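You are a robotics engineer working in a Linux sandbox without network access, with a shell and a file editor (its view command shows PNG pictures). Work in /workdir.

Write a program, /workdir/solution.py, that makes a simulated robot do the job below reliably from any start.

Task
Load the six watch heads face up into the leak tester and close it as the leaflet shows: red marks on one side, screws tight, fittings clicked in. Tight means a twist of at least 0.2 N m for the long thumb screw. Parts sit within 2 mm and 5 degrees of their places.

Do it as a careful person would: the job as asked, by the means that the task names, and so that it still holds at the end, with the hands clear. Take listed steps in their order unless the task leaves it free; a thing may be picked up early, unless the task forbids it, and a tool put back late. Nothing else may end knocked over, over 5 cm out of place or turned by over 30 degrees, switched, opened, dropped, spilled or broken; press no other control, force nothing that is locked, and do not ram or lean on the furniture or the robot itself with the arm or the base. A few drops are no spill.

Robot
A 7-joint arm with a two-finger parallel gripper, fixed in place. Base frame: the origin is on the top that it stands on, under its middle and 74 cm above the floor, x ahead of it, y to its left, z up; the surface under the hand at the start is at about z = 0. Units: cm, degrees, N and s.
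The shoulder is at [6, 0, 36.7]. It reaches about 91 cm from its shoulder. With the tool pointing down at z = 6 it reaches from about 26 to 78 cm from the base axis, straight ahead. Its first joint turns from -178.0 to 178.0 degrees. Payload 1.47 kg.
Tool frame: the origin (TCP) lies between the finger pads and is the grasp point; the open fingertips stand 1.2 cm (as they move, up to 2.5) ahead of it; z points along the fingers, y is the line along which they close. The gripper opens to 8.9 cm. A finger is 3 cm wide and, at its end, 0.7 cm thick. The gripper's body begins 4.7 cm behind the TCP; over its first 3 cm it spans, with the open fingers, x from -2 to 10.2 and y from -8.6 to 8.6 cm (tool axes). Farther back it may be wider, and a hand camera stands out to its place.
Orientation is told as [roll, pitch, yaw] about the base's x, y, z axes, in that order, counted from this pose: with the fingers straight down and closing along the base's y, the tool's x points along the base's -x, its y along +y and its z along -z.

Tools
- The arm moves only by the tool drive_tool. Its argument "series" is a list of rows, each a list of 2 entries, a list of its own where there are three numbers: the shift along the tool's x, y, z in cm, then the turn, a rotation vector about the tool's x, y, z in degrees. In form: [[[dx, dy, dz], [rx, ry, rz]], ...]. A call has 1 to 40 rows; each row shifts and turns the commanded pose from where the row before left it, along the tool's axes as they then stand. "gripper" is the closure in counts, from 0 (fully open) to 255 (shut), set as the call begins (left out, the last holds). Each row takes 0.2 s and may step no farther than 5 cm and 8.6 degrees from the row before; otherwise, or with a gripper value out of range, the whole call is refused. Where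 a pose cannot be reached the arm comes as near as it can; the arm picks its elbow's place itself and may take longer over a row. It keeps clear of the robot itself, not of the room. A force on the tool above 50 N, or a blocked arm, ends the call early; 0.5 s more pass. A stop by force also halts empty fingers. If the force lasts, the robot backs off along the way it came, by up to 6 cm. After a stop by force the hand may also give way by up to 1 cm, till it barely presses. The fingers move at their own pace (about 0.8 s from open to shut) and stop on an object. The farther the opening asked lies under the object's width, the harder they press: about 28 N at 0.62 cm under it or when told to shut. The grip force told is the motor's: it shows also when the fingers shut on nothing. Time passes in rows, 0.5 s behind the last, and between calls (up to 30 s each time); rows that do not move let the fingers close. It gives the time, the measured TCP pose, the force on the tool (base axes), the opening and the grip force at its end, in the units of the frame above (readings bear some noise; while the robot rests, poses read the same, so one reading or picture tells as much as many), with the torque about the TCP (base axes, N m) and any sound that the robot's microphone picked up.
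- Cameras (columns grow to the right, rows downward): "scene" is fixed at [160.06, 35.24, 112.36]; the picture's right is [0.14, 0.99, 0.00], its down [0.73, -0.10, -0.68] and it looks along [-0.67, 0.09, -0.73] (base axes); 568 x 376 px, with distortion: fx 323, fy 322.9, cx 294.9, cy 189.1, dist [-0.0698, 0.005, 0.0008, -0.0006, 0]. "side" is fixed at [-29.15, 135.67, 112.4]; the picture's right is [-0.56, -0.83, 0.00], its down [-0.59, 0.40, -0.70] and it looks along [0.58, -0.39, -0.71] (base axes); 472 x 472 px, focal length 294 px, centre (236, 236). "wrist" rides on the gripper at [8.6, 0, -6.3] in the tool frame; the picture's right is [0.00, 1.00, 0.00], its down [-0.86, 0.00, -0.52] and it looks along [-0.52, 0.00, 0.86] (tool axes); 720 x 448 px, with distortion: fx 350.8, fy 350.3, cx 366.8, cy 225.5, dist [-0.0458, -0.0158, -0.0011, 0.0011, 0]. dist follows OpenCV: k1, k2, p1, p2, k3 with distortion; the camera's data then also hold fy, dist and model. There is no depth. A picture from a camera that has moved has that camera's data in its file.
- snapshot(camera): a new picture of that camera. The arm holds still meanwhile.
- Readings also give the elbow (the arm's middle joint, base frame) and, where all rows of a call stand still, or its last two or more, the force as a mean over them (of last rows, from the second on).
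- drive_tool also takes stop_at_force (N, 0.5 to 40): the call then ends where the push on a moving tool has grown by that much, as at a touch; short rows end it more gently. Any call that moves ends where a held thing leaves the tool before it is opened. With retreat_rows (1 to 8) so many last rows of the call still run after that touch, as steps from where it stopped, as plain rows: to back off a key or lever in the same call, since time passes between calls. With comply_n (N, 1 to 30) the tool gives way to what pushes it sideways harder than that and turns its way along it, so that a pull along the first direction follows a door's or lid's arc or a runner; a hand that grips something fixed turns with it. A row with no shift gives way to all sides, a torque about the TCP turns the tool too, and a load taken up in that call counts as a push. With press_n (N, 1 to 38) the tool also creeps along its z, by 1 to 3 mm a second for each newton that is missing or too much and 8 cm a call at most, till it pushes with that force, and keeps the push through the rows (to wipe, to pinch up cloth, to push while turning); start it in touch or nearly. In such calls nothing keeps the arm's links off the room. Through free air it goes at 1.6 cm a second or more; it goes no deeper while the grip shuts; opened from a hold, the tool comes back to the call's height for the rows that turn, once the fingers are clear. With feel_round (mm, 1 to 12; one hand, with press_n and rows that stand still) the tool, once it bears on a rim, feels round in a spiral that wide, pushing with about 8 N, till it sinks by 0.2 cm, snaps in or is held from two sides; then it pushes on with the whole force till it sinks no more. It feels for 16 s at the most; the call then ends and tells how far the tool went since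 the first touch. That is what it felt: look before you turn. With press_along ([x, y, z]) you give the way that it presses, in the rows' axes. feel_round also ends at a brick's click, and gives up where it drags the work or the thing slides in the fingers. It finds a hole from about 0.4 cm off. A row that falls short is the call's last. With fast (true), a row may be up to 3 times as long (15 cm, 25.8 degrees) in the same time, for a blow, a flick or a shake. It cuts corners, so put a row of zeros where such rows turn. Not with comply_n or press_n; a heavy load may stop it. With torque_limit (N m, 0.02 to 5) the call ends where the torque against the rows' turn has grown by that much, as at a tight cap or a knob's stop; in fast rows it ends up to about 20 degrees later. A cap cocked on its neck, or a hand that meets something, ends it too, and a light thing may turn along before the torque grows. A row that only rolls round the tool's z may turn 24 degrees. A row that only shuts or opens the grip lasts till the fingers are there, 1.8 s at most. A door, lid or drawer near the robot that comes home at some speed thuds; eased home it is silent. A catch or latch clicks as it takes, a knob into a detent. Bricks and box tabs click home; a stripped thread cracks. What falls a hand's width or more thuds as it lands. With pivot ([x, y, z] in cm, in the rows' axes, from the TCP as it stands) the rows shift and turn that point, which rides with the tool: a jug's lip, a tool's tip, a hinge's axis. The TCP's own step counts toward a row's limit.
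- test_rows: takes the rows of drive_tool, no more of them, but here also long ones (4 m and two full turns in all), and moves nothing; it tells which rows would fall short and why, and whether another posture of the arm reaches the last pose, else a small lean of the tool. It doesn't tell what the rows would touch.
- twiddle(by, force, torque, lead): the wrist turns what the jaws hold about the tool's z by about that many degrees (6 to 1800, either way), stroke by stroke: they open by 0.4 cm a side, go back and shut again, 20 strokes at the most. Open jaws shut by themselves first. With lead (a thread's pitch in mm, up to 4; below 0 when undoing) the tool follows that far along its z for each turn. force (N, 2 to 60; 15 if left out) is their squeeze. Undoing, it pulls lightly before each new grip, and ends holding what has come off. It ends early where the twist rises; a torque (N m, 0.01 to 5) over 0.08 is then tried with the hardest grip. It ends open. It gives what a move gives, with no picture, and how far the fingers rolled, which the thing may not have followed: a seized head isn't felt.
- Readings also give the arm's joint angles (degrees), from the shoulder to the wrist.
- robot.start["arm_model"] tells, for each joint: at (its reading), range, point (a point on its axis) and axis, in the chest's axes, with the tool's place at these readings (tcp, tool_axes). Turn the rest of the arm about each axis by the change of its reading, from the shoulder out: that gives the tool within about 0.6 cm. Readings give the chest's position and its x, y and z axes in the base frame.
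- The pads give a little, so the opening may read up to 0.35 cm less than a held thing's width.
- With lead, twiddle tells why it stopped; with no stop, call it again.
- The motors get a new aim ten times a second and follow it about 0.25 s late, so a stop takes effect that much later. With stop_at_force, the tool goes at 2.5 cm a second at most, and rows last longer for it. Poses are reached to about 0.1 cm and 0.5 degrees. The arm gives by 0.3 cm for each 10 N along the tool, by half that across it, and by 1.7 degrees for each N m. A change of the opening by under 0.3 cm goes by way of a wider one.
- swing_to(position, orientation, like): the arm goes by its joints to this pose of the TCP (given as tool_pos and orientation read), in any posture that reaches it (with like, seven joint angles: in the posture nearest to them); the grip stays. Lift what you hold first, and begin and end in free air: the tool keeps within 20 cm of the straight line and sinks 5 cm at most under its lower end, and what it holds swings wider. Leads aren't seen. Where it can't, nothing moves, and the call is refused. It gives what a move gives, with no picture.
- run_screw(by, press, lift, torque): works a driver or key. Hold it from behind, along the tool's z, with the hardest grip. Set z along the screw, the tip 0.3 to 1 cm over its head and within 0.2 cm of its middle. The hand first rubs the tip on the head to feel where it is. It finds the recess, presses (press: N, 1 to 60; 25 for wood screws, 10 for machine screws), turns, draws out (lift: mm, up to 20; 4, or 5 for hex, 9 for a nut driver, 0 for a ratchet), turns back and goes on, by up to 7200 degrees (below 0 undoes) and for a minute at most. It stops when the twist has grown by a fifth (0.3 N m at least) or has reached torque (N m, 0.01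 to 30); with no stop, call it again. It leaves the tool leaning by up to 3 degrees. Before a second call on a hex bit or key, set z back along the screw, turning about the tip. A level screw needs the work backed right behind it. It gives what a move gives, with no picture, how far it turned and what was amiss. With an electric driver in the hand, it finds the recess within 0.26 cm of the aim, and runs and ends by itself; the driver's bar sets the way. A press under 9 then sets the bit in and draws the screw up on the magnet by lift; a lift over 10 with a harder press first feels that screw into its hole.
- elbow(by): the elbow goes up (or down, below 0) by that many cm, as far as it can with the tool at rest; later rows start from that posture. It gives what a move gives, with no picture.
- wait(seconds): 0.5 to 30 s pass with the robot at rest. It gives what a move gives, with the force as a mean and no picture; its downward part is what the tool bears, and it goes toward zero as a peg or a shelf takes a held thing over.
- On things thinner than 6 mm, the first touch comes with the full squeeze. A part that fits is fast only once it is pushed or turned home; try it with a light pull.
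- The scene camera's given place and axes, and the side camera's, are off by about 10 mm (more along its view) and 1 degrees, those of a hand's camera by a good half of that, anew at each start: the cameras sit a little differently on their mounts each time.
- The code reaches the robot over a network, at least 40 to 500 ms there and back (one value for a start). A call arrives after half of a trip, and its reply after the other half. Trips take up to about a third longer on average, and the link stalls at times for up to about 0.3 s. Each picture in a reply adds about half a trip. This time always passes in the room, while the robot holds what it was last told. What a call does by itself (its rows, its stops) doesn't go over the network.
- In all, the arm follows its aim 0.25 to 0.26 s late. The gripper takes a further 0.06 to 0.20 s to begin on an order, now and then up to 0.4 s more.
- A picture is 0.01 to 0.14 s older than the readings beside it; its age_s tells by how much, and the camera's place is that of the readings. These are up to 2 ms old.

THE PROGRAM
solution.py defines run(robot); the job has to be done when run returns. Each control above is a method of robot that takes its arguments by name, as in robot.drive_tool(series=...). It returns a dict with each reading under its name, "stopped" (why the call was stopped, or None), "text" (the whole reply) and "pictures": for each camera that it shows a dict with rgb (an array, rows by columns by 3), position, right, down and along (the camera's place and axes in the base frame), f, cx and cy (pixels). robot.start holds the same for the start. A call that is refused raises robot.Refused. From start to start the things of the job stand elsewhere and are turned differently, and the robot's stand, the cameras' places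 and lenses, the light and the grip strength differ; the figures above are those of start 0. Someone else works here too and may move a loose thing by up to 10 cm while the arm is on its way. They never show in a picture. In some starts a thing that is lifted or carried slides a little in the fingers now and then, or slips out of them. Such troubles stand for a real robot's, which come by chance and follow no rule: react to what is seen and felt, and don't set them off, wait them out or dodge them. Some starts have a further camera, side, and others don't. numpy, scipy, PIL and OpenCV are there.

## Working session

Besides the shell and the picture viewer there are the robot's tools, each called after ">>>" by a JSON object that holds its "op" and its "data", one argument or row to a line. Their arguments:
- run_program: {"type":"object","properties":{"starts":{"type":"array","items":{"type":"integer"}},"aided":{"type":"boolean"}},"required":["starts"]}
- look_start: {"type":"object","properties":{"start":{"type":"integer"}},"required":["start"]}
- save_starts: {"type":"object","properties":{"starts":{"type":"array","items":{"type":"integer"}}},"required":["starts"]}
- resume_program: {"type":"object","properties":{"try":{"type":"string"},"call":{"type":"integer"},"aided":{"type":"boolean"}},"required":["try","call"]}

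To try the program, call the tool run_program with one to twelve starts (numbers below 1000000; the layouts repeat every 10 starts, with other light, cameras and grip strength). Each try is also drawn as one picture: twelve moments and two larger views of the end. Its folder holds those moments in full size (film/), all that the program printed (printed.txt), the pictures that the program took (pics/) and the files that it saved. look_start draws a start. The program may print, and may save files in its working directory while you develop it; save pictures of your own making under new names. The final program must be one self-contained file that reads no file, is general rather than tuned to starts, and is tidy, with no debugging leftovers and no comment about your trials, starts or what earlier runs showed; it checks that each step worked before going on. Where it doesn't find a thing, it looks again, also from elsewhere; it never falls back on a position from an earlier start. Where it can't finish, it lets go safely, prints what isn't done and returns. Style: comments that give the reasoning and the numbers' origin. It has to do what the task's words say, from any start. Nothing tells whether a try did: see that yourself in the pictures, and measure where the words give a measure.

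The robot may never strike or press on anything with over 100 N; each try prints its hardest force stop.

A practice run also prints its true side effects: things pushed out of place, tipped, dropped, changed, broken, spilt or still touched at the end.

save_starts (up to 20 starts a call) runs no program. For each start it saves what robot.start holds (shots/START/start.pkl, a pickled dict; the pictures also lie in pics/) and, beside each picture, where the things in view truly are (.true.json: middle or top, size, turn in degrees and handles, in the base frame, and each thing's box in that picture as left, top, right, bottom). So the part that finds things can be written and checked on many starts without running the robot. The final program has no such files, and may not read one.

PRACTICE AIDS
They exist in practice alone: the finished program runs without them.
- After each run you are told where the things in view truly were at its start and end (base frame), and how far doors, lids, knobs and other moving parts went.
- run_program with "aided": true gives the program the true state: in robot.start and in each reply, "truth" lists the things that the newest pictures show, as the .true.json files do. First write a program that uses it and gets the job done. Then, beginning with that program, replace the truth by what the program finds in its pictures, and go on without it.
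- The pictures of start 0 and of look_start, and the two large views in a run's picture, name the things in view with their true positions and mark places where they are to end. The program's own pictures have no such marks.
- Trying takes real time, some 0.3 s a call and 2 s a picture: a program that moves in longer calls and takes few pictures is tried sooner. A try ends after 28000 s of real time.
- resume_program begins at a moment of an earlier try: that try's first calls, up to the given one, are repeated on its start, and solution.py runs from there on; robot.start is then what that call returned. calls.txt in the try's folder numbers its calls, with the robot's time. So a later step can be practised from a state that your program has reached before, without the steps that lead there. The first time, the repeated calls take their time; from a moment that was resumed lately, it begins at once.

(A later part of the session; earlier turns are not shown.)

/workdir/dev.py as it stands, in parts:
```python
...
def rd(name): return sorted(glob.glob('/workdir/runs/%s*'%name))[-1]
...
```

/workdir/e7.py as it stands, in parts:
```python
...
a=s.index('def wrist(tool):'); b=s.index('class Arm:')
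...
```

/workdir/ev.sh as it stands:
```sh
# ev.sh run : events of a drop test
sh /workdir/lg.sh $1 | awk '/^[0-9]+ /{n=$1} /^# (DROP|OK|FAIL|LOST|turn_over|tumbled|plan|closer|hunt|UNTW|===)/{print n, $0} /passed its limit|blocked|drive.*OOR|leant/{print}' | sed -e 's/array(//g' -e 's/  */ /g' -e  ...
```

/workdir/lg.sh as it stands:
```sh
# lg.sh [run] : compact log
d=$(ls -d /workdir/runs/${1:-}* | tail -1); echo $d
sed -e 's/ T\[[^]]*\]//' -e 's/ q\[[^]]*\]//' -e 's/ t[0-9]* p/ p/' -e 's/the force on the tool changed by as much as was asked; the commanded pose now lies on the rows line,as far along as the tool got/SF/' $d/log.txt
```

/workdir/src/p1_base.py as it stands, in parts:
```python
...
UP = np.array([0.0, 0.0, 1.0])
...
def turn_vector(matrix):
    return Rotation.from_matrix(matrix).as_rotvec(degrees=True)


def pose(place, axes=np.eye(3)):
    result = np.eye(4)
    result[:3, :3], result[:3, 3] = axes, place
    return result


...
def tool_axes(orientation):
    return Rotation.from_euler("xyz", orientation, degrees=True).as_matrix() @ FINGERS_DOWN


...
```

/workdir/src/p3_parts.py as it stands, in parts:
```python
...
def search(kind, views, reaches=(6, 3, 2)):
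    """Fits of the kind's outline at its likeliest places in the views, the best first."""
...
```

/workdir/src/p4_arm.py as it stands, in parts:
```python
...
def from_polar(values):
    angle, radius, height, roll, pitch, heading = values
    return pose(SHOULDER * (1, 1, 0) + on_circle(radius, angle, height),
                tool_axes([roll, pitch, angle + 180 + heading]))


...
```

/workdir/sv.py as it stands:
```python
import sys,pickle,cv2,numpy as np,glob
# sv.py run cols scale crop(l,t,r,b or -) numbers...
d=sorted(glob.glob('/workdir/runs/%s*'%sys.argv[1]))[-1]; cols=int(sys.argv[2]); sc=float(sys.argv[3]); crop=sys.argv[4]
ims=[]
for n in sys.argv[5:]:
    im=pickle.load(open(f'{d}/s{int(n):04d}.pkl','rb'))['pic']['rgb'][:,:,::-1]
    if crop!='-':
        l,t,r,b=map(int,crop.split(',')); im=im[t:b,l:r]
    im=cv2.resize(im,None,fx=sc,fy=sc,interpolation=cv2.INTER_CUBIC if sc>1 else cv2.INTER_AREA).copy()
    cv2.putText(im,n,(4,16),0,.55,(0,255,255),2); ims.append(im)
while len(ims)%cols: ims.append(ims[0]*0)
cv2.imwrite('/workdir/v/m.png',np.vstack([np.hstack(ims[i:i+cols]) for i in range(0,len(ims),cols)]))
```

```bash
cd /workdir && sh lg.sh 027_start52 | awk '/^1406 /,/^1417 /' | cut -c1-250; grep -E '^14(0[6-9]|1[0-6]) ' runs/027_start52/log.txt | grep -o 'q\[[^]]*\]' | tr '\n' ' '; echo; sh lg.sh 027_start52 | awk '/^1863 /,/^1873 /' | cut -c1-250;  sh ev.sh 027_start53 150 | grep -v -E 'hunt|closer'  | awk '$1>1260 || $1<202' | head -70
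```

```text
1406 snap
# tumbled <[ 12.31 -32.97   2.09] y19.3 l94.7 m0.83 n331>
# plan hand pump 56.27 [-71.24  33.2    3.77  -0.    45.   -89.41]
1407 drive {n11} p[16.78,-31.46,9.69] o[-0.2,44.8,19.5] F[0.3,0.3,-0.5] w8.88 
1408 elbow {by: 20} p[16.78,-31.45,9.69] o[-0.2,44.8,19.5] F[0.4,-0.1,-0.8] w8.88 OOR: row 1
# UNTWIST [-171.1, -33.7, 125.9, 145.8, -22.4, 36.2, 136.0]
1409 drive {n7} p[16.55,-31.44,36.0] o[-0.3,44.6,19.5] F[0.0,-0.1,0.7] w8.88 
1410 swing {} p[16.66,-31.43,36.04] o[-0.1,45.0,19.1] F[-0.4,0.5,-0.2] w8.88 
1411 drive {n10} p[16.69,-31.49,9.74] o[-0.1,45.0,19.1] F[-0.3,-0.1,-0.7] w8.88 
1412 elbow {by: 20} p[16.68,-31.49,9.76] o[-0.1,45.0,19.1] F[0.3,0.2,-0.1] w8.88 OOR: row 1
1413 snap
# spot hand pump <[ 12.23 -32.86   2.09] y17.9 l94.7 m0.79 n165> [-0.09  0.11  0.  ]
1414 drive {n1,g154} p[16.67,-31.49,9.76] o[-0.1,45.0,19.1] F[-0.4,0.1,0.1] w3.51 
1415 drive {n1,sf6} p[16.56,-31.39,6.22] o[0.0,45.1,18.0] F[1.4,0.3,-0.6] w3.51 
1416 drive {n7,sf6} p[16.63,-31.47,4.55] o[-0.1,44.8,18.0] F[-1.3,0.0,0.8] w3.51 stopped in row 7: SF
# LOST hand pump
1417 drive {n1,g154} p[16.63,-31.47,4.55] o[-0.1,44.8,18.0] F[0.5,-0.8,-0.3] w3.51 
q[-166,-38,122,146,-13,35,129] q[-171,-34,126,146,-22,36,136] q[-107,-33,54,138,-18,73,108] q[-88,-22,39,136,-29,79,118] q[-88,26,39,140,-66,67,166] q[-79,23,30,141,-63,63,165] q[-80,23,30,141,-63,63,165] q[-77,31,27,138,-67,62,170] q[-76,34,25,137,-69,62,172] 
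1863 snap
# tumbled <[ -1.65 -32.18   0.98] y-6.9 l43.0 m0.77 n323>
# plan pressure gauge 22.43 [-99.57  32.9    4.62   0.    15.   -87.35]
1864 drive {n10} p[0.5,-33.01,10.56] o[-0.2,14.9,-6.2] F[-0.2,0.8,-0.4] w8.83 
1865 drive {n3} p[0.49,-33.0,10.56] o[-0.2,14.9,-6.1] F[0.0,-0.1,0.5] w8.83 
1866 elbow {by: 20} p[0.49,-33.0,10.56] o[-0.2,14.9,-6.1] F[-0.4,0.2,-0.3] w8.83 OOR: row 1
1867 snap
# spot pressure gauge <[ -1.71 -32.14   0.98] y-7.8 l43.0 m0.73 n174> [-0.06  0.04  0.  ]
1868 drive {n1,g109} p[0.5,-33.0,10.56] o[-0.2,14.9,-6.1] F[0.0,-0.9,-0.7] w5.03 
1869 drive {n3} p[0.49,-33.0,10.56] o[-0.2,14.9,-6.1] F[0.3,0.0,-0.7] w5.03 
1870 drive {n1,sf6} p[0.48,-33.1,7.05] o[-0.2,14.8,-7.1] F[0.8,-0.2,-0.5] w5.03 
1871 drive {n3} p[0.43,-33.1,7.03] o[-0.2,14.8,-7.1] F[-0.7,0.4,-0.1] w5.03 
1872 drive {n7,sf6} p[0.43,-32.98,5.44] o[-0.1,14.8,-7.1] F[-0.3,0.5,-0.6] w5.03 stopped in row 7: SF
# LOST pressure gauge
1873 drive {n1,g109} p[0.43,-32.98,5.45] o[-0.2,14.8,-7.1] F[0.3,-0.3,0.0] w5.03 
 # === STEP 0 finding the tester call 0
21 # === STEP 1 finding the parts call 21
31 # === STEP 2 the lower rack and its three heads call 31
31 # plan watch rack 4.15 [ 3.4 66.39 3.78 0. 0. -4.54]
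50 # OK watch rack
50 # plan watch head 5.90 [-3.46 29.04 3.78 0. 0. 3.46]
58 # DROP watch head [45.09 -5.84 8.35]
60 # LOST watch head
72 # plan watch head 7.80 [-9.36 40.23 4.8 -9.96 -0.91 26.92]
92 # OK watch head
92 # plan watch head 6.15 [10.23 29.43 3.78 0. 0. -0.23]
100 # DROP watch head [38.97 2.8 8.2 ]
102 # LOST watch head
116 # plan watch head 13.68 [ 4.17 35.08 3.28 0.14 0.05 -4.19]
136 # OK watch head
136 # plan watch head 10.40 [-4.78 21.37 3.9 0. -5. 4.78]
145 # DROP watch head [27.18 -1.84 8.45]
147 # LOST watch head
162 # tumbled <[ 65.29 -12.24 3.21] y3.5 l88.7 m0.21 n14>
167 # tumbled <[ 52.42 -11.08 5.47] y-169.8 l122.4 m0.47 n108>
176 # tumbled <[31.63 -3.35 1.68] y-11.8 l178.6 m1.00 n101>
176 # plan watch head inf [ -6.9 26.21 3.64 0. -40. 35.1 ]
176 # turn_over 262.31 ([ -5.13, 25.96, 3.44, 0. , 55. , -96.66]), (90.0), [55.45, 5.09, 1.95]))
1263 # DROP bleed valve [51.46 -9.31 20.77]
1265 # LOST bleed valve
1279 # tumbled <[54.42 -5.71 8.15] y-134.6 l92.7 m0.91 n187>
1279 # plan bleed valve inf [ -8.47 47.76 10.22 0. -40. 43.91]
1279 # turn_over 217.98 ([-8.82, 47.42, 10.15, 0. , 15. , 64.26]), (88.0), [ 70.63, -12.91, 1.41]))
1304 # tumbled <[ 71.17 -12.29 1.51] y92.6 l87.3 m0.94 n194>
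1304 # plan bleed valve 49.62 [ -8.12 65.7 3.75 -0. 45. -79.27]
1333 # LOST bleed valve
1347 # plan bleed valve 2.45 [-10.42 50.17 11.31 -13.28 0.7 66.76]
1357 # LOST lid
1383 # plan bleed valve 2.38 [-10.37 50.19 11.31 -13.28 0.7 66.7 ]
1392 # LOST lid
1497 # plan bleed valve 2.58 [-10.08 50.08 11.31 -13.28 0.7 66.41]
1500 # LOST bleed valve
1515 # tumbled <[53.39 -8.49 8.07] y-72.7 l87.1 m0.88 n187>
1515 # plan bleed valve 283.18 [-13.24 49.6 10.31 0. 45. 120.51]
1515 # turn_over 234.54 ([-12.69, 49.36, 10.4 , 0. , -30. , -50.04]), (88.0), [ 70.63, -12.91, 1.41]))
1541 # tumbled <[ 70.97 -12.81 1.44] y86.7 l88.1 m0.93 n194>
1541 # plan bleed valve 51.09 [ -8.56 65.87 3.65 0. 45. -84.77]
1567 # LOST bleed valve
1582 # tumbled <[42.23 0.94 9.2 ] y-70.7 l33.3 m0.15 n149>
1587 # tumbled <[40.29 1.09 7.21] y-72.1 l36.1 m0.10 n148>
1618 # tumbled <[ 40.94 -11. 6.02] y-3.5 l30.3 m0.35 n113>
1649 # plan bleed valve 0.75 [-10.39 50.15 11.36 0. 0. 10.48]
1658 # LOST lid
1765 # FAIL bleed valve the bleed valve keeps getting away 1795, in install _install(self, part, holder, seat, insert); note('OK', part.kind.name) ~~~
1765 # === STEP 10 the gauge call 1765
1766 # plan pressure gauge 0.23 [-23.77 23.53 4.78 0. 0. -26.23]
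1774 # DROP pressure gauge [47.66 -9.7 20.67]
1776 # LOST pressure gauge
1791 # tumbled <[ 52.9 -12.52 10.42] y-35.1 l177.6 m0.75 n179>
1791 # plan pressure gauge inf [-15.23 49.01 10.33 0. -40. -29.83]
1791 # turn_over 264.29 ([-15.23, 49.01, 10.33, 0. , -40. , -29.83]), (98.0), [72.42, 1.47, 3.05]))
1815 # tumbled <[72.44 1.3 2.96] y93.5 l87.1 m0.73 n215>
1815 # plan pressure gauge 48.44 [ 4.32 66.4 4.52 -0. 40. -90.83]
1838 # OK pressure gauge
```

```bash
cd /workdir && sh lg.sh 027_start53 | awk '/^1318 /,/^1358 /' | cut -c1-200; sh lg.sh 027_start52 | awk '/^1964 /,/^1970 /' | cut -c1-200;  grep -E '^186[4-6] ' runs/027_start52/log.txt | grep -o 'q\[[^]]*\]'; sh lg.sh 027_start53 | awk '/^1560 /,/^1568 /' | cut -c1-200
```

```text
1318 drive {n1} p[56.85,-8.11,12.99] o[-1.4,-41.6,-157.6] F[0.3,-0.9,0.9] w1.82 
1319 drive {n1} p[56.87,-8.23,13.0] o[-1.4,-41.6,-157.6] F[0.2,-0.6,-1.0] w1.82 
1320 drive {n3} p[56.68,-8.08,11.96] o[-1.4,-41.6,-157.6] F[0.5,-0.3,-0.4] w1.82 
1321 drive {n1} p[56.79,-8.16,11.94] o[-1.4,-41.6,-157.6] F[-0.4,-0.6,-0.4] w1.82 
1322 drive {n1} p[56.9,-8.11,11.95] o[-1.4,-41.5,-157.6] F[0.7,-0.5,-0.3] w1.82 
1323 drive {n1} p[56.89,-8.11,11.94] o[-1.4,-41.6,-157.6] F[0.1,0.6,0.1] w1.82 
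# sink [0.04 0.05 0.99]
1324 drive {n14,sf4} p[56.93,-8.16,11.59] o[-1.4,-41.6,-157.6] F[-0.5,0.3,1.5] w1.82 stopped in row 6: SF
# sink [0.08 0.   0.64]
1325 drive {n11,sf4} p[56.93,-8.16,11.58] o[-1.4,-41.6,-157.6] F[0.0,-0.1,0.4] w1.82 stopped in row 4: SF
# sink [0.08 0.   0.63]
1326 drive {n10,press_n: 18,feel_round: 3} p[57.07,-8.1,10.65] o[-0.4,-46.4,-157.7] F[0.0,-0.6,1.1] w1.75 the tool went since the first touch: [0.11,0.06,-0.8] | heard: snap | stopped in row 10: it sa
1327 drive {n1} p[57.07,-8.1,10.65] o[-0.4,-46.5,-157.7] F[-1.4,0.0,1.2] w1.75 
# pressed [-0.02 -0.11 -0.12] ['snap']
1328 drive {n16,sf4} p[57.1,-8.09,11.19] o[-0.4,-46.2,-157.7] F[0.5,-0.7,-1.6] w1.75 stopped in row 9: SF
1329 drive {n1,g169} p[57.1,-8.1,11.19] o[-0.5,-46.7,-157.7] F[-1.0,-0.2,-1.7] w2.97 
1330 drive {n3} p[57.09,-7.98,13.73] o[-0.5,-46.7,-157.6] F[-0.1,0.6,-0.2] w2.97 
1331 drive {n2} p[57.14,-8.16,17.61] o[-0.6,-46.4,-157.5] F[0.2,-0.3,0.3] w2.97 
1332 drive {n1,g0} p[57.2,-8.14,17.67] o[-0.5,-46.4,-157.6] F[0.2,-1.0,0.1] w8.85 
1333 snap
#T red bleed valve [55.1, -8.9, 8.9] yaw 166.0 tilt 2 z [7.4, 10.4]
# spot lid <[51.02 -8.96  5.6 ] y-179.1 l0.0 m0.96 n202> [ 0.04 -0.04  0.  ]
# spot bleed valve <[55.28 -8.79  7.48] y-159.1 l0.0 m1.00 n64> [0.3  0.06 0.03]
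# LOST bleed valve
1334 drive {n1,g169} p[57.2,-8.14,17.65] o[-0.5,-46.4,-157.6] F[0.3,0.7,-0.1] w3.01 
1335 drive {n3} p[57.13,-8.03,20.16] o[-0.5,-46.3,-157.6] F[-0.5,0.2,0.2] w3.01 
1336 drive {n2} p[57.1,-8.0,24.17] o[-0.6,-46.3,-157.5] F[0.3,0.7,-0.9] w3.01 
1337 drive {n1,g0} p[57.12,-8.03,24.2] o[-0.5,-46.3,-157.6] F[0.2,0.0,0.0] w8.89 
1338 drive {n11} p[56.12,-8.46,26.02] o[-0.2,14.8,-155.3] F[1.1,-0.2,-0.2] w8.89 
1339 elbow {by: 20} p[56.13,-8.46,26.02] o[-0.2,14.8,-155.3] F[-0.7,1.0,-0.4] w8.89 OOR: row 1
1340 snap
1341 drive {n12} p[55.8,-9.62,26.09] o[0.0,15.0,134.7] F[0.0,0.4,-0.3] w8.89 
1342 snap
# hunt bleed valve [54.98 -8.85  7.45] <[54.62 -8.55  7.52] y-33.7 l12.8 m0.90 n92> <[54.89 -8.39  7.49] y-0.6 l11.7 m0.82 n103> <[40.02 -0.1   8.16] y-4.0 l47.8 m1.00 n63>
1343 drive {n12} p[54.38,-8.9,21.67] o[0.0,15.0,-155.1] F[-1.0,0.4,-0.2] w8.89 
1344 elbow {by: 20} p[54.38,-8.91,21.68] o[0.1,15.0,-155.2] F[0.9,-0.7,0.6] w8.89 OOR: row 1
1345 snap
1346 drive {n12} p[54.5,-8.31,21.66] o[-0.2,14.9,134.8] F[0.3,-0.2,-0.3] w8.89 
1347 snap
# closer <[54.63 -8.54  7.52] y-33.7 l13.3 m0.87 n86>
# plan bleed valve 2.45 [-10.42  50.17  11.31 -13.28   0.7   66.76]
1348 drive {n16} p[55.37,-9.02,17.35] o[-13.5,0.9,-123.5] F[0.0,-0.1,0.4] w8.89 
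1349 elbow {by: 20} p[55.36,-9.01,17.35] o[-13.5,0.9,-123.5] F[1.0,0.5,-1.7] w8.89 OOR: row 1
1350 snap
# spot bleed valve <[54.65 -8.5   7.52] y-33.7 l13.3 m0.72 n57> [0.03 0.04 0.  ]
1351 drive {n1,g169} p[55.37,-9.02,17.35] o[-13.5,0.9,-123.5] F[0.2,0.0,-0.3] w3.0 
1352 drive {n1,sf6} p[55.35,-9.04,13.75] o[-13.5,0.9,-123.5] F[0.4,0.8,-0.3] w3.0 
1353 drive {n7,sf6} p[55.5,-8.88,11.48] o[-13.5,0.9,-123.5] F[-0.1,0.1,0.0] w3.0 
1354 drive {n1,g255} p[55.62,-8.96,11.57] o[-13.1,1.0,-123.5] F[2.4,-1.1,2.4] w1.92 
1355 drive {n3} p[55.31,-8.77,13.11] o[-13.5,0.9,-123.4] F[-2.2,0.0,-3.7] w1.83 
1356 drive {n12} p[55.37,-8.93,14.16] o[0.0,0.3,171.4] F[2.5,-2.8,0.3] w1.77 
1357 snap
#T blue chamber lid [53.4, -5.8, 8.6] yaw 121.0 tilt 14 z [5.0, 12.2]
#T long thumb screw [51.6, -13.7, 8.6] yaw 17.0 tilt 25 z [4.8, 12.4]
#T red bleed valve [55.2, -8.9, 11.3] yaw 94.0 tilt 11 z [9.7, 13.0]
#T black hand pump [51.2, -1.5, 11.7] yaw -157.0 tilt 14 z [7.5, 15.9]
# held <[55.   -8.85  9.76] y-98.7 l0.0 m1.00 n30> [ 0.16 -0.02 -0.22] [-0.  0.  0.]
# spot lid <[51.07 -8.95  5.6 ] y-179.3 l0.0 m0.06 n141> [0.04 0.01 0.  ]
# spot lid <[51.09 -8.97  5.6 ] y-178.2 l0.0 m0.05 n139> [ 0.07 -0.01  0.  ]
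# LOST lid
1358 drive {n12} p[55.74,-8.75,14.39] o[-13.0,1.2,-123.3] F[0.1,-0.2,-3.6] w1.77 
1964 drive {n1,sf6} p[-0.91,-31.74,6.79] o[-0.3,50.2,167.7] F[-0.3,-0.6,0.1] w5.09 
1965 drive {n7,sf6} p[-1.02,-31.66,4.35] o[-0.4,50.2,167.7] F[0.4,-0.8,0.3] w5.09 
1966 drive {n1,g255} p[-1.02,-31.61,4.35] o[-0.3,50.2,168.2] F[0.1,0.4,0.8] w4.12 
1967 drive {n3} p[-0.93,-31.64,6.32] o[-0.3,50.1,168.2] F[0.0,1.3,-1.4] w4.12 
1968 drive {n18} p[36.06,-36.83,14.18] o[-0.3,-44.9,139.6] F[0.4,-1.2,-0.6] w4.12 
1969 snap
#T pressure gauge [34.6, -35.6, 12.0] yaw -118.0 tilt 5 z [10.3, 13.8]
# held <[ 35.08 -35.91  10.03] y139.6 l0.0 m0.44 n88> [ 0.03 -0.02 -0.26] [-0. -0.  0.]
# spot lid <[ 34.69 -35.72   5.6 ] y0.4 l0.0 m0.28 n156> [-0.26  0.17  0.  ]
# spot lid <[ 34.66 -35.63   5.6 ] y-2.5 l0.0 m0.22 n157> [-0.29  0.26  0.  ]
# LOST lid
1970 drive {n18} p[-0.96,-31.65,6.88] o[-0.7,50.0,167.8] F[-0.4,-0.3,-0.6] w4.12 
q[-147,11,50,153,-52,30,135]
q[-147,11,50,153,-52,30,135]
q[-147,11,50,153,-52,30,135]
1560 drive {n10,press_n: 18,feel_round: 3} p[57.16,-8.39,10.52] o[-1.9,-44.7,-157.4] F[-0.8,0.2,1.7] w1.74 the tool went since the first touch: [0.34,-0.29,-0.68] | heard: snap | stopped in row 10: it
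1561 drive {n1} p[57.16,-8.4,10.52] o[-2.0,-44.7,-157.5] F[-0.3,1.7,0.3] w1.74 
# pressed [ 0.24 -0.24 -0.14] ['snap']
1562 drive {n16,sf4} p[57.1,-8.38,11.14] o[-2.0,-44.5,-157.5] F[0.2,0.7,-2.8] w1.74 stopped in row 9: SF
1563 drive {n1,g169} p[57.13,-8.5,11.18] o[-2.0,-44.5,-157.5] F[0.0,0.0,0.1] w2.96 
1564 drive {n3} p[57.02,-8.42,13.66] o[-2.0,-44.5,-157.4] F[0.0,-0.2,0.0] w2.96 
1565 drive {n2} p[57.1,-8.37,17.67] o[-2.0,-44.5,-157.4] F[-0.4,0.3,-1.2] w2.96 
1566 drive {n1,g0} p[57.12,-8.38,17.68] o[-2.0,-44.5,-157.5] F[0.1,0.7,0.7] w8.85 
1567 snap
#T long thumb screw [56.5, -14.4, 5.8] yaw 73.0 tilt 0 z [2.3, 9.4]
#T red bleed valve [55.3, -9.1, 8.9] yaw -147.0 tilt 3 z [7.4, 10.4]
#T black hand pump [47.2, -8.9, 11.4] yaw -97.0 tilt 0 z [7.4, 15.3]
# spot lid <[51.21 -8.97  5.6 ] y179.5 l0.0 m0.96 n203> [0.17 0.06 0.  ]
# spot bleed valve <[55.47 -8.98  7.48] y-156.6 l0.0 m1.00 n64> [ 0.43 -0.19  0.03]
# LOST bleed valve
1568 drive {n1,g169} p[57.12,-8.39,17.68] o[-2.0,-44.5,-157.5] F[0.0,1.2,1.1] w2.99 
```

```bash
cd /workdir && for r in 027_start52 027_start53; do grep -B2 -A3 UNTW runs/$r/log.txt | grep -v '^#T' | sed -e 's/ T\[[^]]*\]//' -e 's/ F\[[^]]*\]//' | cut -c1-220 | grep -B2 -A0 -E 'UNTWIST \[[^,]*, [^,]*, -?[0-9]?[0-9]\.[0-9], [^,]*, -?[0-9]?[0-9]\.'; done | head -70
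```

```text
752 drive {n21} t1853 p[10.9,-40.72,22.91] o[-1.1,14.9,130.4] w8.86 q[-75,-9,-11,148,16,30,-50] 
753 drive {n3} t1854 p[10.92,-40.73,22.91] o[-1.1,14.9,130.4] w8.86 q[-75,-9,-11,148,16,30,-50] 
# UNTWIST [-75.2, -9.1, -10.9, 148.2, 15.9, 30.4, -49.6]
--
932 drive {n8} t2559 p[29.9,-42.68,20.74] o[1.4,16.0,153.7] w8.87 q[-61,7,-1,135,20,26,-52] 
933 drive {n3} t2560 p[29.91,-42.67,20.74] o[1.3,16.0,153.7] w8.87 q[-61,7,-1,135,20,26,-52] 
# UNTWIST [-61.2, 6.8, -1.0, 135.1, 19.5, 25.6, -52.4]
--
1030 drive {n8} t2708 p[30.21,-43.07,20.97] o[2.0,16.4,153.8] w8.88 q[-55,7,-6,134,21,25,-53] 
1031 drive {n3} t2709 p[30.22,-43.07,20.99] o[2.0,16.4,153.8] w8.88 q[-55,7,-6,134,20,25,-53] 
# UNTWIST [-55.4, 7.1, -6.5, 134.5, 20.5, 25.3, -52.9]
--
1106 drive {n4} t2832 p[29.16,-42.13,16.67] o[0.1,1.2,118.8] w8.89 q[-50,16,-11,127,5,37,-4] 
1107 drive {n3} t2834 p[29.15,-42.13,16.68] o[0.1,1.3,118.8] w8.89 q[-50,16,-11,127,5,37,-4] 
# UNTWIST [-49.8, 15.8, -11.4, 126.8, 5.0, 36.6, -3.5]
--
1695 drive {n6} t4568 p[45.81,-31.34,19.25] o[-0.1,15.1,179.2] w8.88 q[-40,12,0,130,21,28,-57] 
1696 drive {n3} t4569 p[45.8,-31.33,19.23] o[-0.1,15.1,179.2] w8.88 q[-40,12,0,130,21,28,-57] 
# UNTWIST [-40.2, 12.2, 0.0, 129.7, 20.9, 27.9, -57.0]
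--
1771 drive {n7} t4745 p[45.67,-31.3,19.13] o[0.0,15.2,179.4] w8.89 q[-60,13,19,130,13,26,-51] 
1772 drive {n3} t4746 p[45.68,-31.31,19.13] o[0.0,15.2,179.5] w8.89 q[-60,13,19,130,13,26,-51] 
# UNTWIST [-59.7, 12.8, 19.4, 130.5, 12.6, 26.3, -51.4]
313 drive {n13} t679 p[86.66,-10.14,11.47] o[-0.1,29.9,169.3] w8.88 q[-4,71,-5,52,4,28,3] 
314 drive {n3} t681 p[86.64,-10.16,11.45] o[-0.1,29.9,169.3] w8.88 q[-4,71,-5,52,4,27,3] 
# UNTWIST [-4.4, 71.4, -4.8, 51.5, 3.6, 27.4, 3.1]
--
748 drive {n16} t2043 p[77.8,-4.75,24.37] o[0.2,16.6,-149.5] w8.89 q[-9,45,4,70,9,52,-42] 
749 drive {n3} t2045 p[77.78,-4.74,24.38] o[0.2,16.6,-149.5] w8.89 q[-9,45,4,70,9,52,-42] 
# UNTWIST [-8.8, 45.1, 3.9, 69.7, 8.8, 52.1, -41.5]
```

```bash
cd /workdir && cat > t20.py <<'E'
exec(open('dev.py').read())
import sys
np.set_printoptions(precision=2)
for r in sys.argv[1:]:
    L=open(rd(r)+'/log.txt').read().split('\n'); out=[]
    for i,l in enumerate(L):
        m=re.match(r'# plan (.*) (\S+) \[(.*)\]',l)
        if m and not L[i+1].startswith('# turn'):
            P=np.array(m.group(3).split(),float); g=from_polar(P)
            for k in L[i+1:i+6]:
                mm=re.search(r'^(\d+) drive.* p(\[[^]]*\]) o(\[[^]]*\])',k)
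                if mm:
                    t=pose(eval(mm.group(2)),tool_axes(eval(mm.group(3))))
                    e=t[:3,3]-g[:3,3]-UP*6
                    out.append(f"{mm.group(1)}:{np.hypot(*e[:2]):.2f}/{e[2]:.1f}/{np.linalg.norm(turn_vector(t[:3,:3]@g[:3,:3].T)):.1f}"); break
    print(r,' '.join(out))
E
python3 t20.py 023_start40 023_start42 023_start44 023_start47 023_start48 027_start53 027_start52
```

```text
023_start40 
023_start42 
023_start44 
023_start47 
023_start48 
027_start53 32:0.15/0.1/0.3 51:0.07/-0.1/0.3 73:0.09/-0.0/0.4 93:0.15/0.0/0.2 117:0.04/-0.1/0.4 137:0.19/0.1/0.4 251:0.30/-0.1/0.7 273:0.38/-0.1/0.7 289:0.47/0.1/0.8 313:0.82/0.2/0.4 337:0.16/-0.1/0.1 509:0.15/-0.2/0.9 533:0.14/0.0/0.7 629:0.15/-0.4/1.3 652:0.16/0.0/1.1 669:0.15/-0.1/1.3 699:0.24/-0.1/1.9 810:0.15/0.2/0.3 915:0.08/-0.1/0.7 1042:0.14/-0.0/0.6 1066:0.32/-0.5/0.5 1232:0.41/-0.1/1.0 1255:0.13/-0.2/0.9 1305:0.30/-0.1/0.9 1348:0.06/0.0/0.3 1384:0.07/-0.0/0.3 1498:0.11/-0.0/0.1 1542:0.12/-0.0/0.5 1650:0.09/0.1/0.4 1767:0.12/0.1/0.3 1816:0.22/0.1/0.4
027_start52 32:0.05/0.1/0.2 49:0.16/0.0/0.2 73:0.10/-0.1/0.1 91:0.17/0.1/0.2 115:0.11/0.0/0.2 134:0.08/-0.0/0.3 155:0.20/0.0/0.3 179:0.24/-0.1/0.5 201:0.24/-0.1/0.6 232:0.27/-0.1/0.4 254:0.22/-0.1/0.4 306:0.30/-0.1/0.7 358:0.19/-0.0/0.1 423:0.18/0.0/0.5 450:0.17/0.1/0.1 494:0.11/0.0/0.3 516:0.16/0.0/0.2 538:0.15/-0.1/0.4 643:0.43/0.4/1.0 782:0.05/0.0/0.4 828:0.05/-0.1/0.2 864:0.06/-0.1/0.4 946:0.04/-0.0/0.4 1045:0.03/-0.0/0.3 1123:0.07/0.0/0.2 1156:0.06/0.0/0.1 1236:0.66/-0.1/1.4 1265:0.65/-0.1/1.4 1292:0.65/-0.2/1.8 1358:0.12/-0.1/0.0 1407:0.11/-0.1/0.4 1460:0.09/0.0/0.2 1511:0.08/-0.0/0.1 1560:0.05/-0.1/0.7 1587:0.13/-0.0/0.3 1806:0.22/-0.0/0.5 1864:0.57/-0.1/0.8 1957:0.04/-0.1/0.1 1991:0.09/-0.0/0.2 2022:0.07/-0.0/0.2 2055:0.06/-0.1/0.3
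```

```bash
cd /workdir && ls runs/027_start52/s0{48,56,69}*.pkl runs/027_start53/s05{2,3}*.pkl | tr '\n' ' '; grep '#T long' runs/027_start53/log.txt | head -12; python3 sv.py 027_start52 2 1 - 481 484 561 564
```

```text
runs/027_start52/s0482.pkl runs/027_start52/s0484.pkl runs/027_start52/s0487.pkl runs/027_start52/s0489.pkl runs/027_start52/s0562.pkl runs/027_start52/s0564.pkl runs/027_start52/s0567.pkl runs/027_start52/s0691.pkl runs/027_start52/s0693.pkl runs/027_start52/s0696.pkl runs/027_start52/s0698.pkl runs/027_start53/s0525.pkl runs/027_start53/s0528.pkl runs/027_start53/s0530.pkl runs/027_start53/s0532.pkl runs/027_start53/s0534.pkl #T long thumb screw [35.9, -16.5, 4.4] yaw 180.0 tilt 0 z [0.8, 7.9]
#T long thumb screw [30.3, -16.5, 4.4] yaw 180.0 tilt 0 z [0.8, 7.9]
#T long thumb screw [24.7, -16.5, 4.4] yaw 180.0 tilt 0 z [0.8, 7.9]
#T long thumb screw [19.1, -16.5, 4.4] yaw 180.0 tilt 0 z [0.8, 7.9]
#T long thumb screw [42.1, -12.4, 0.9] yaw -60.0 tilt 80 z [-1.1, 2.8]
#T long thumb screw [35.7, -12.1, 1.5] yaw 113.0 tilt 80 z [-0.9, 3.8]
#T long thumb screw [27.9, -12.6, 1.5] yaw 44.0 tilt 80 z [-0.5, 3.5]
#T long thumb screw [42.0, -23.6, 2.5] yaw 95.0 tilt 113 z [-0.3, 5.4]
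#T long thumb screw [73.9, -11.0, 1.4] yaw -60.0 tilt 80 z [-0.7, 3.6]
#T long thumb screw [56.5, -14.3, 12.0] yaw 20.0 tilt 2 z [8.4, 15.6]
#T long thumb screw [56.6, -14.4, 10.8] yaw 20.0 tilt 2 z [7.1, 14.4]
#T long thumb screw [56.6, -14.2, 10.8] yaw 20.0 tilt 2 z [7.1, 14.4]Traceback (most recent call last):
  File "/workdir/sv.py", line 6, in <module>
    im=pickle.load(open(f'{d}/s{int(n):04d}.pkl','rb'))['pic']['rgb'][:,:,::-1]
                   ~~~~^^^^^^^^^^^^^^^^^^^^^^^^^^^^^^^
FileNotFoundError: [Errno 2] No such file or directory: '/workdir/runs/027_start52/s0481.pkl'
```

```bash
cd /workdir && python3 sv.py 027_start52 2 1 - 482 484 562 564 && cp v/m.png v/a.png && python3 sv.py 027_start53 2 1 - 525 528 530 532 && python3 -c "
import cv2,numpy as np
cv2.imwrite('v/m.png',np.vstack([cv2.imread('v/a.png'),cv2.imread('v/m.png')]))"
```

```text
(no output)
```

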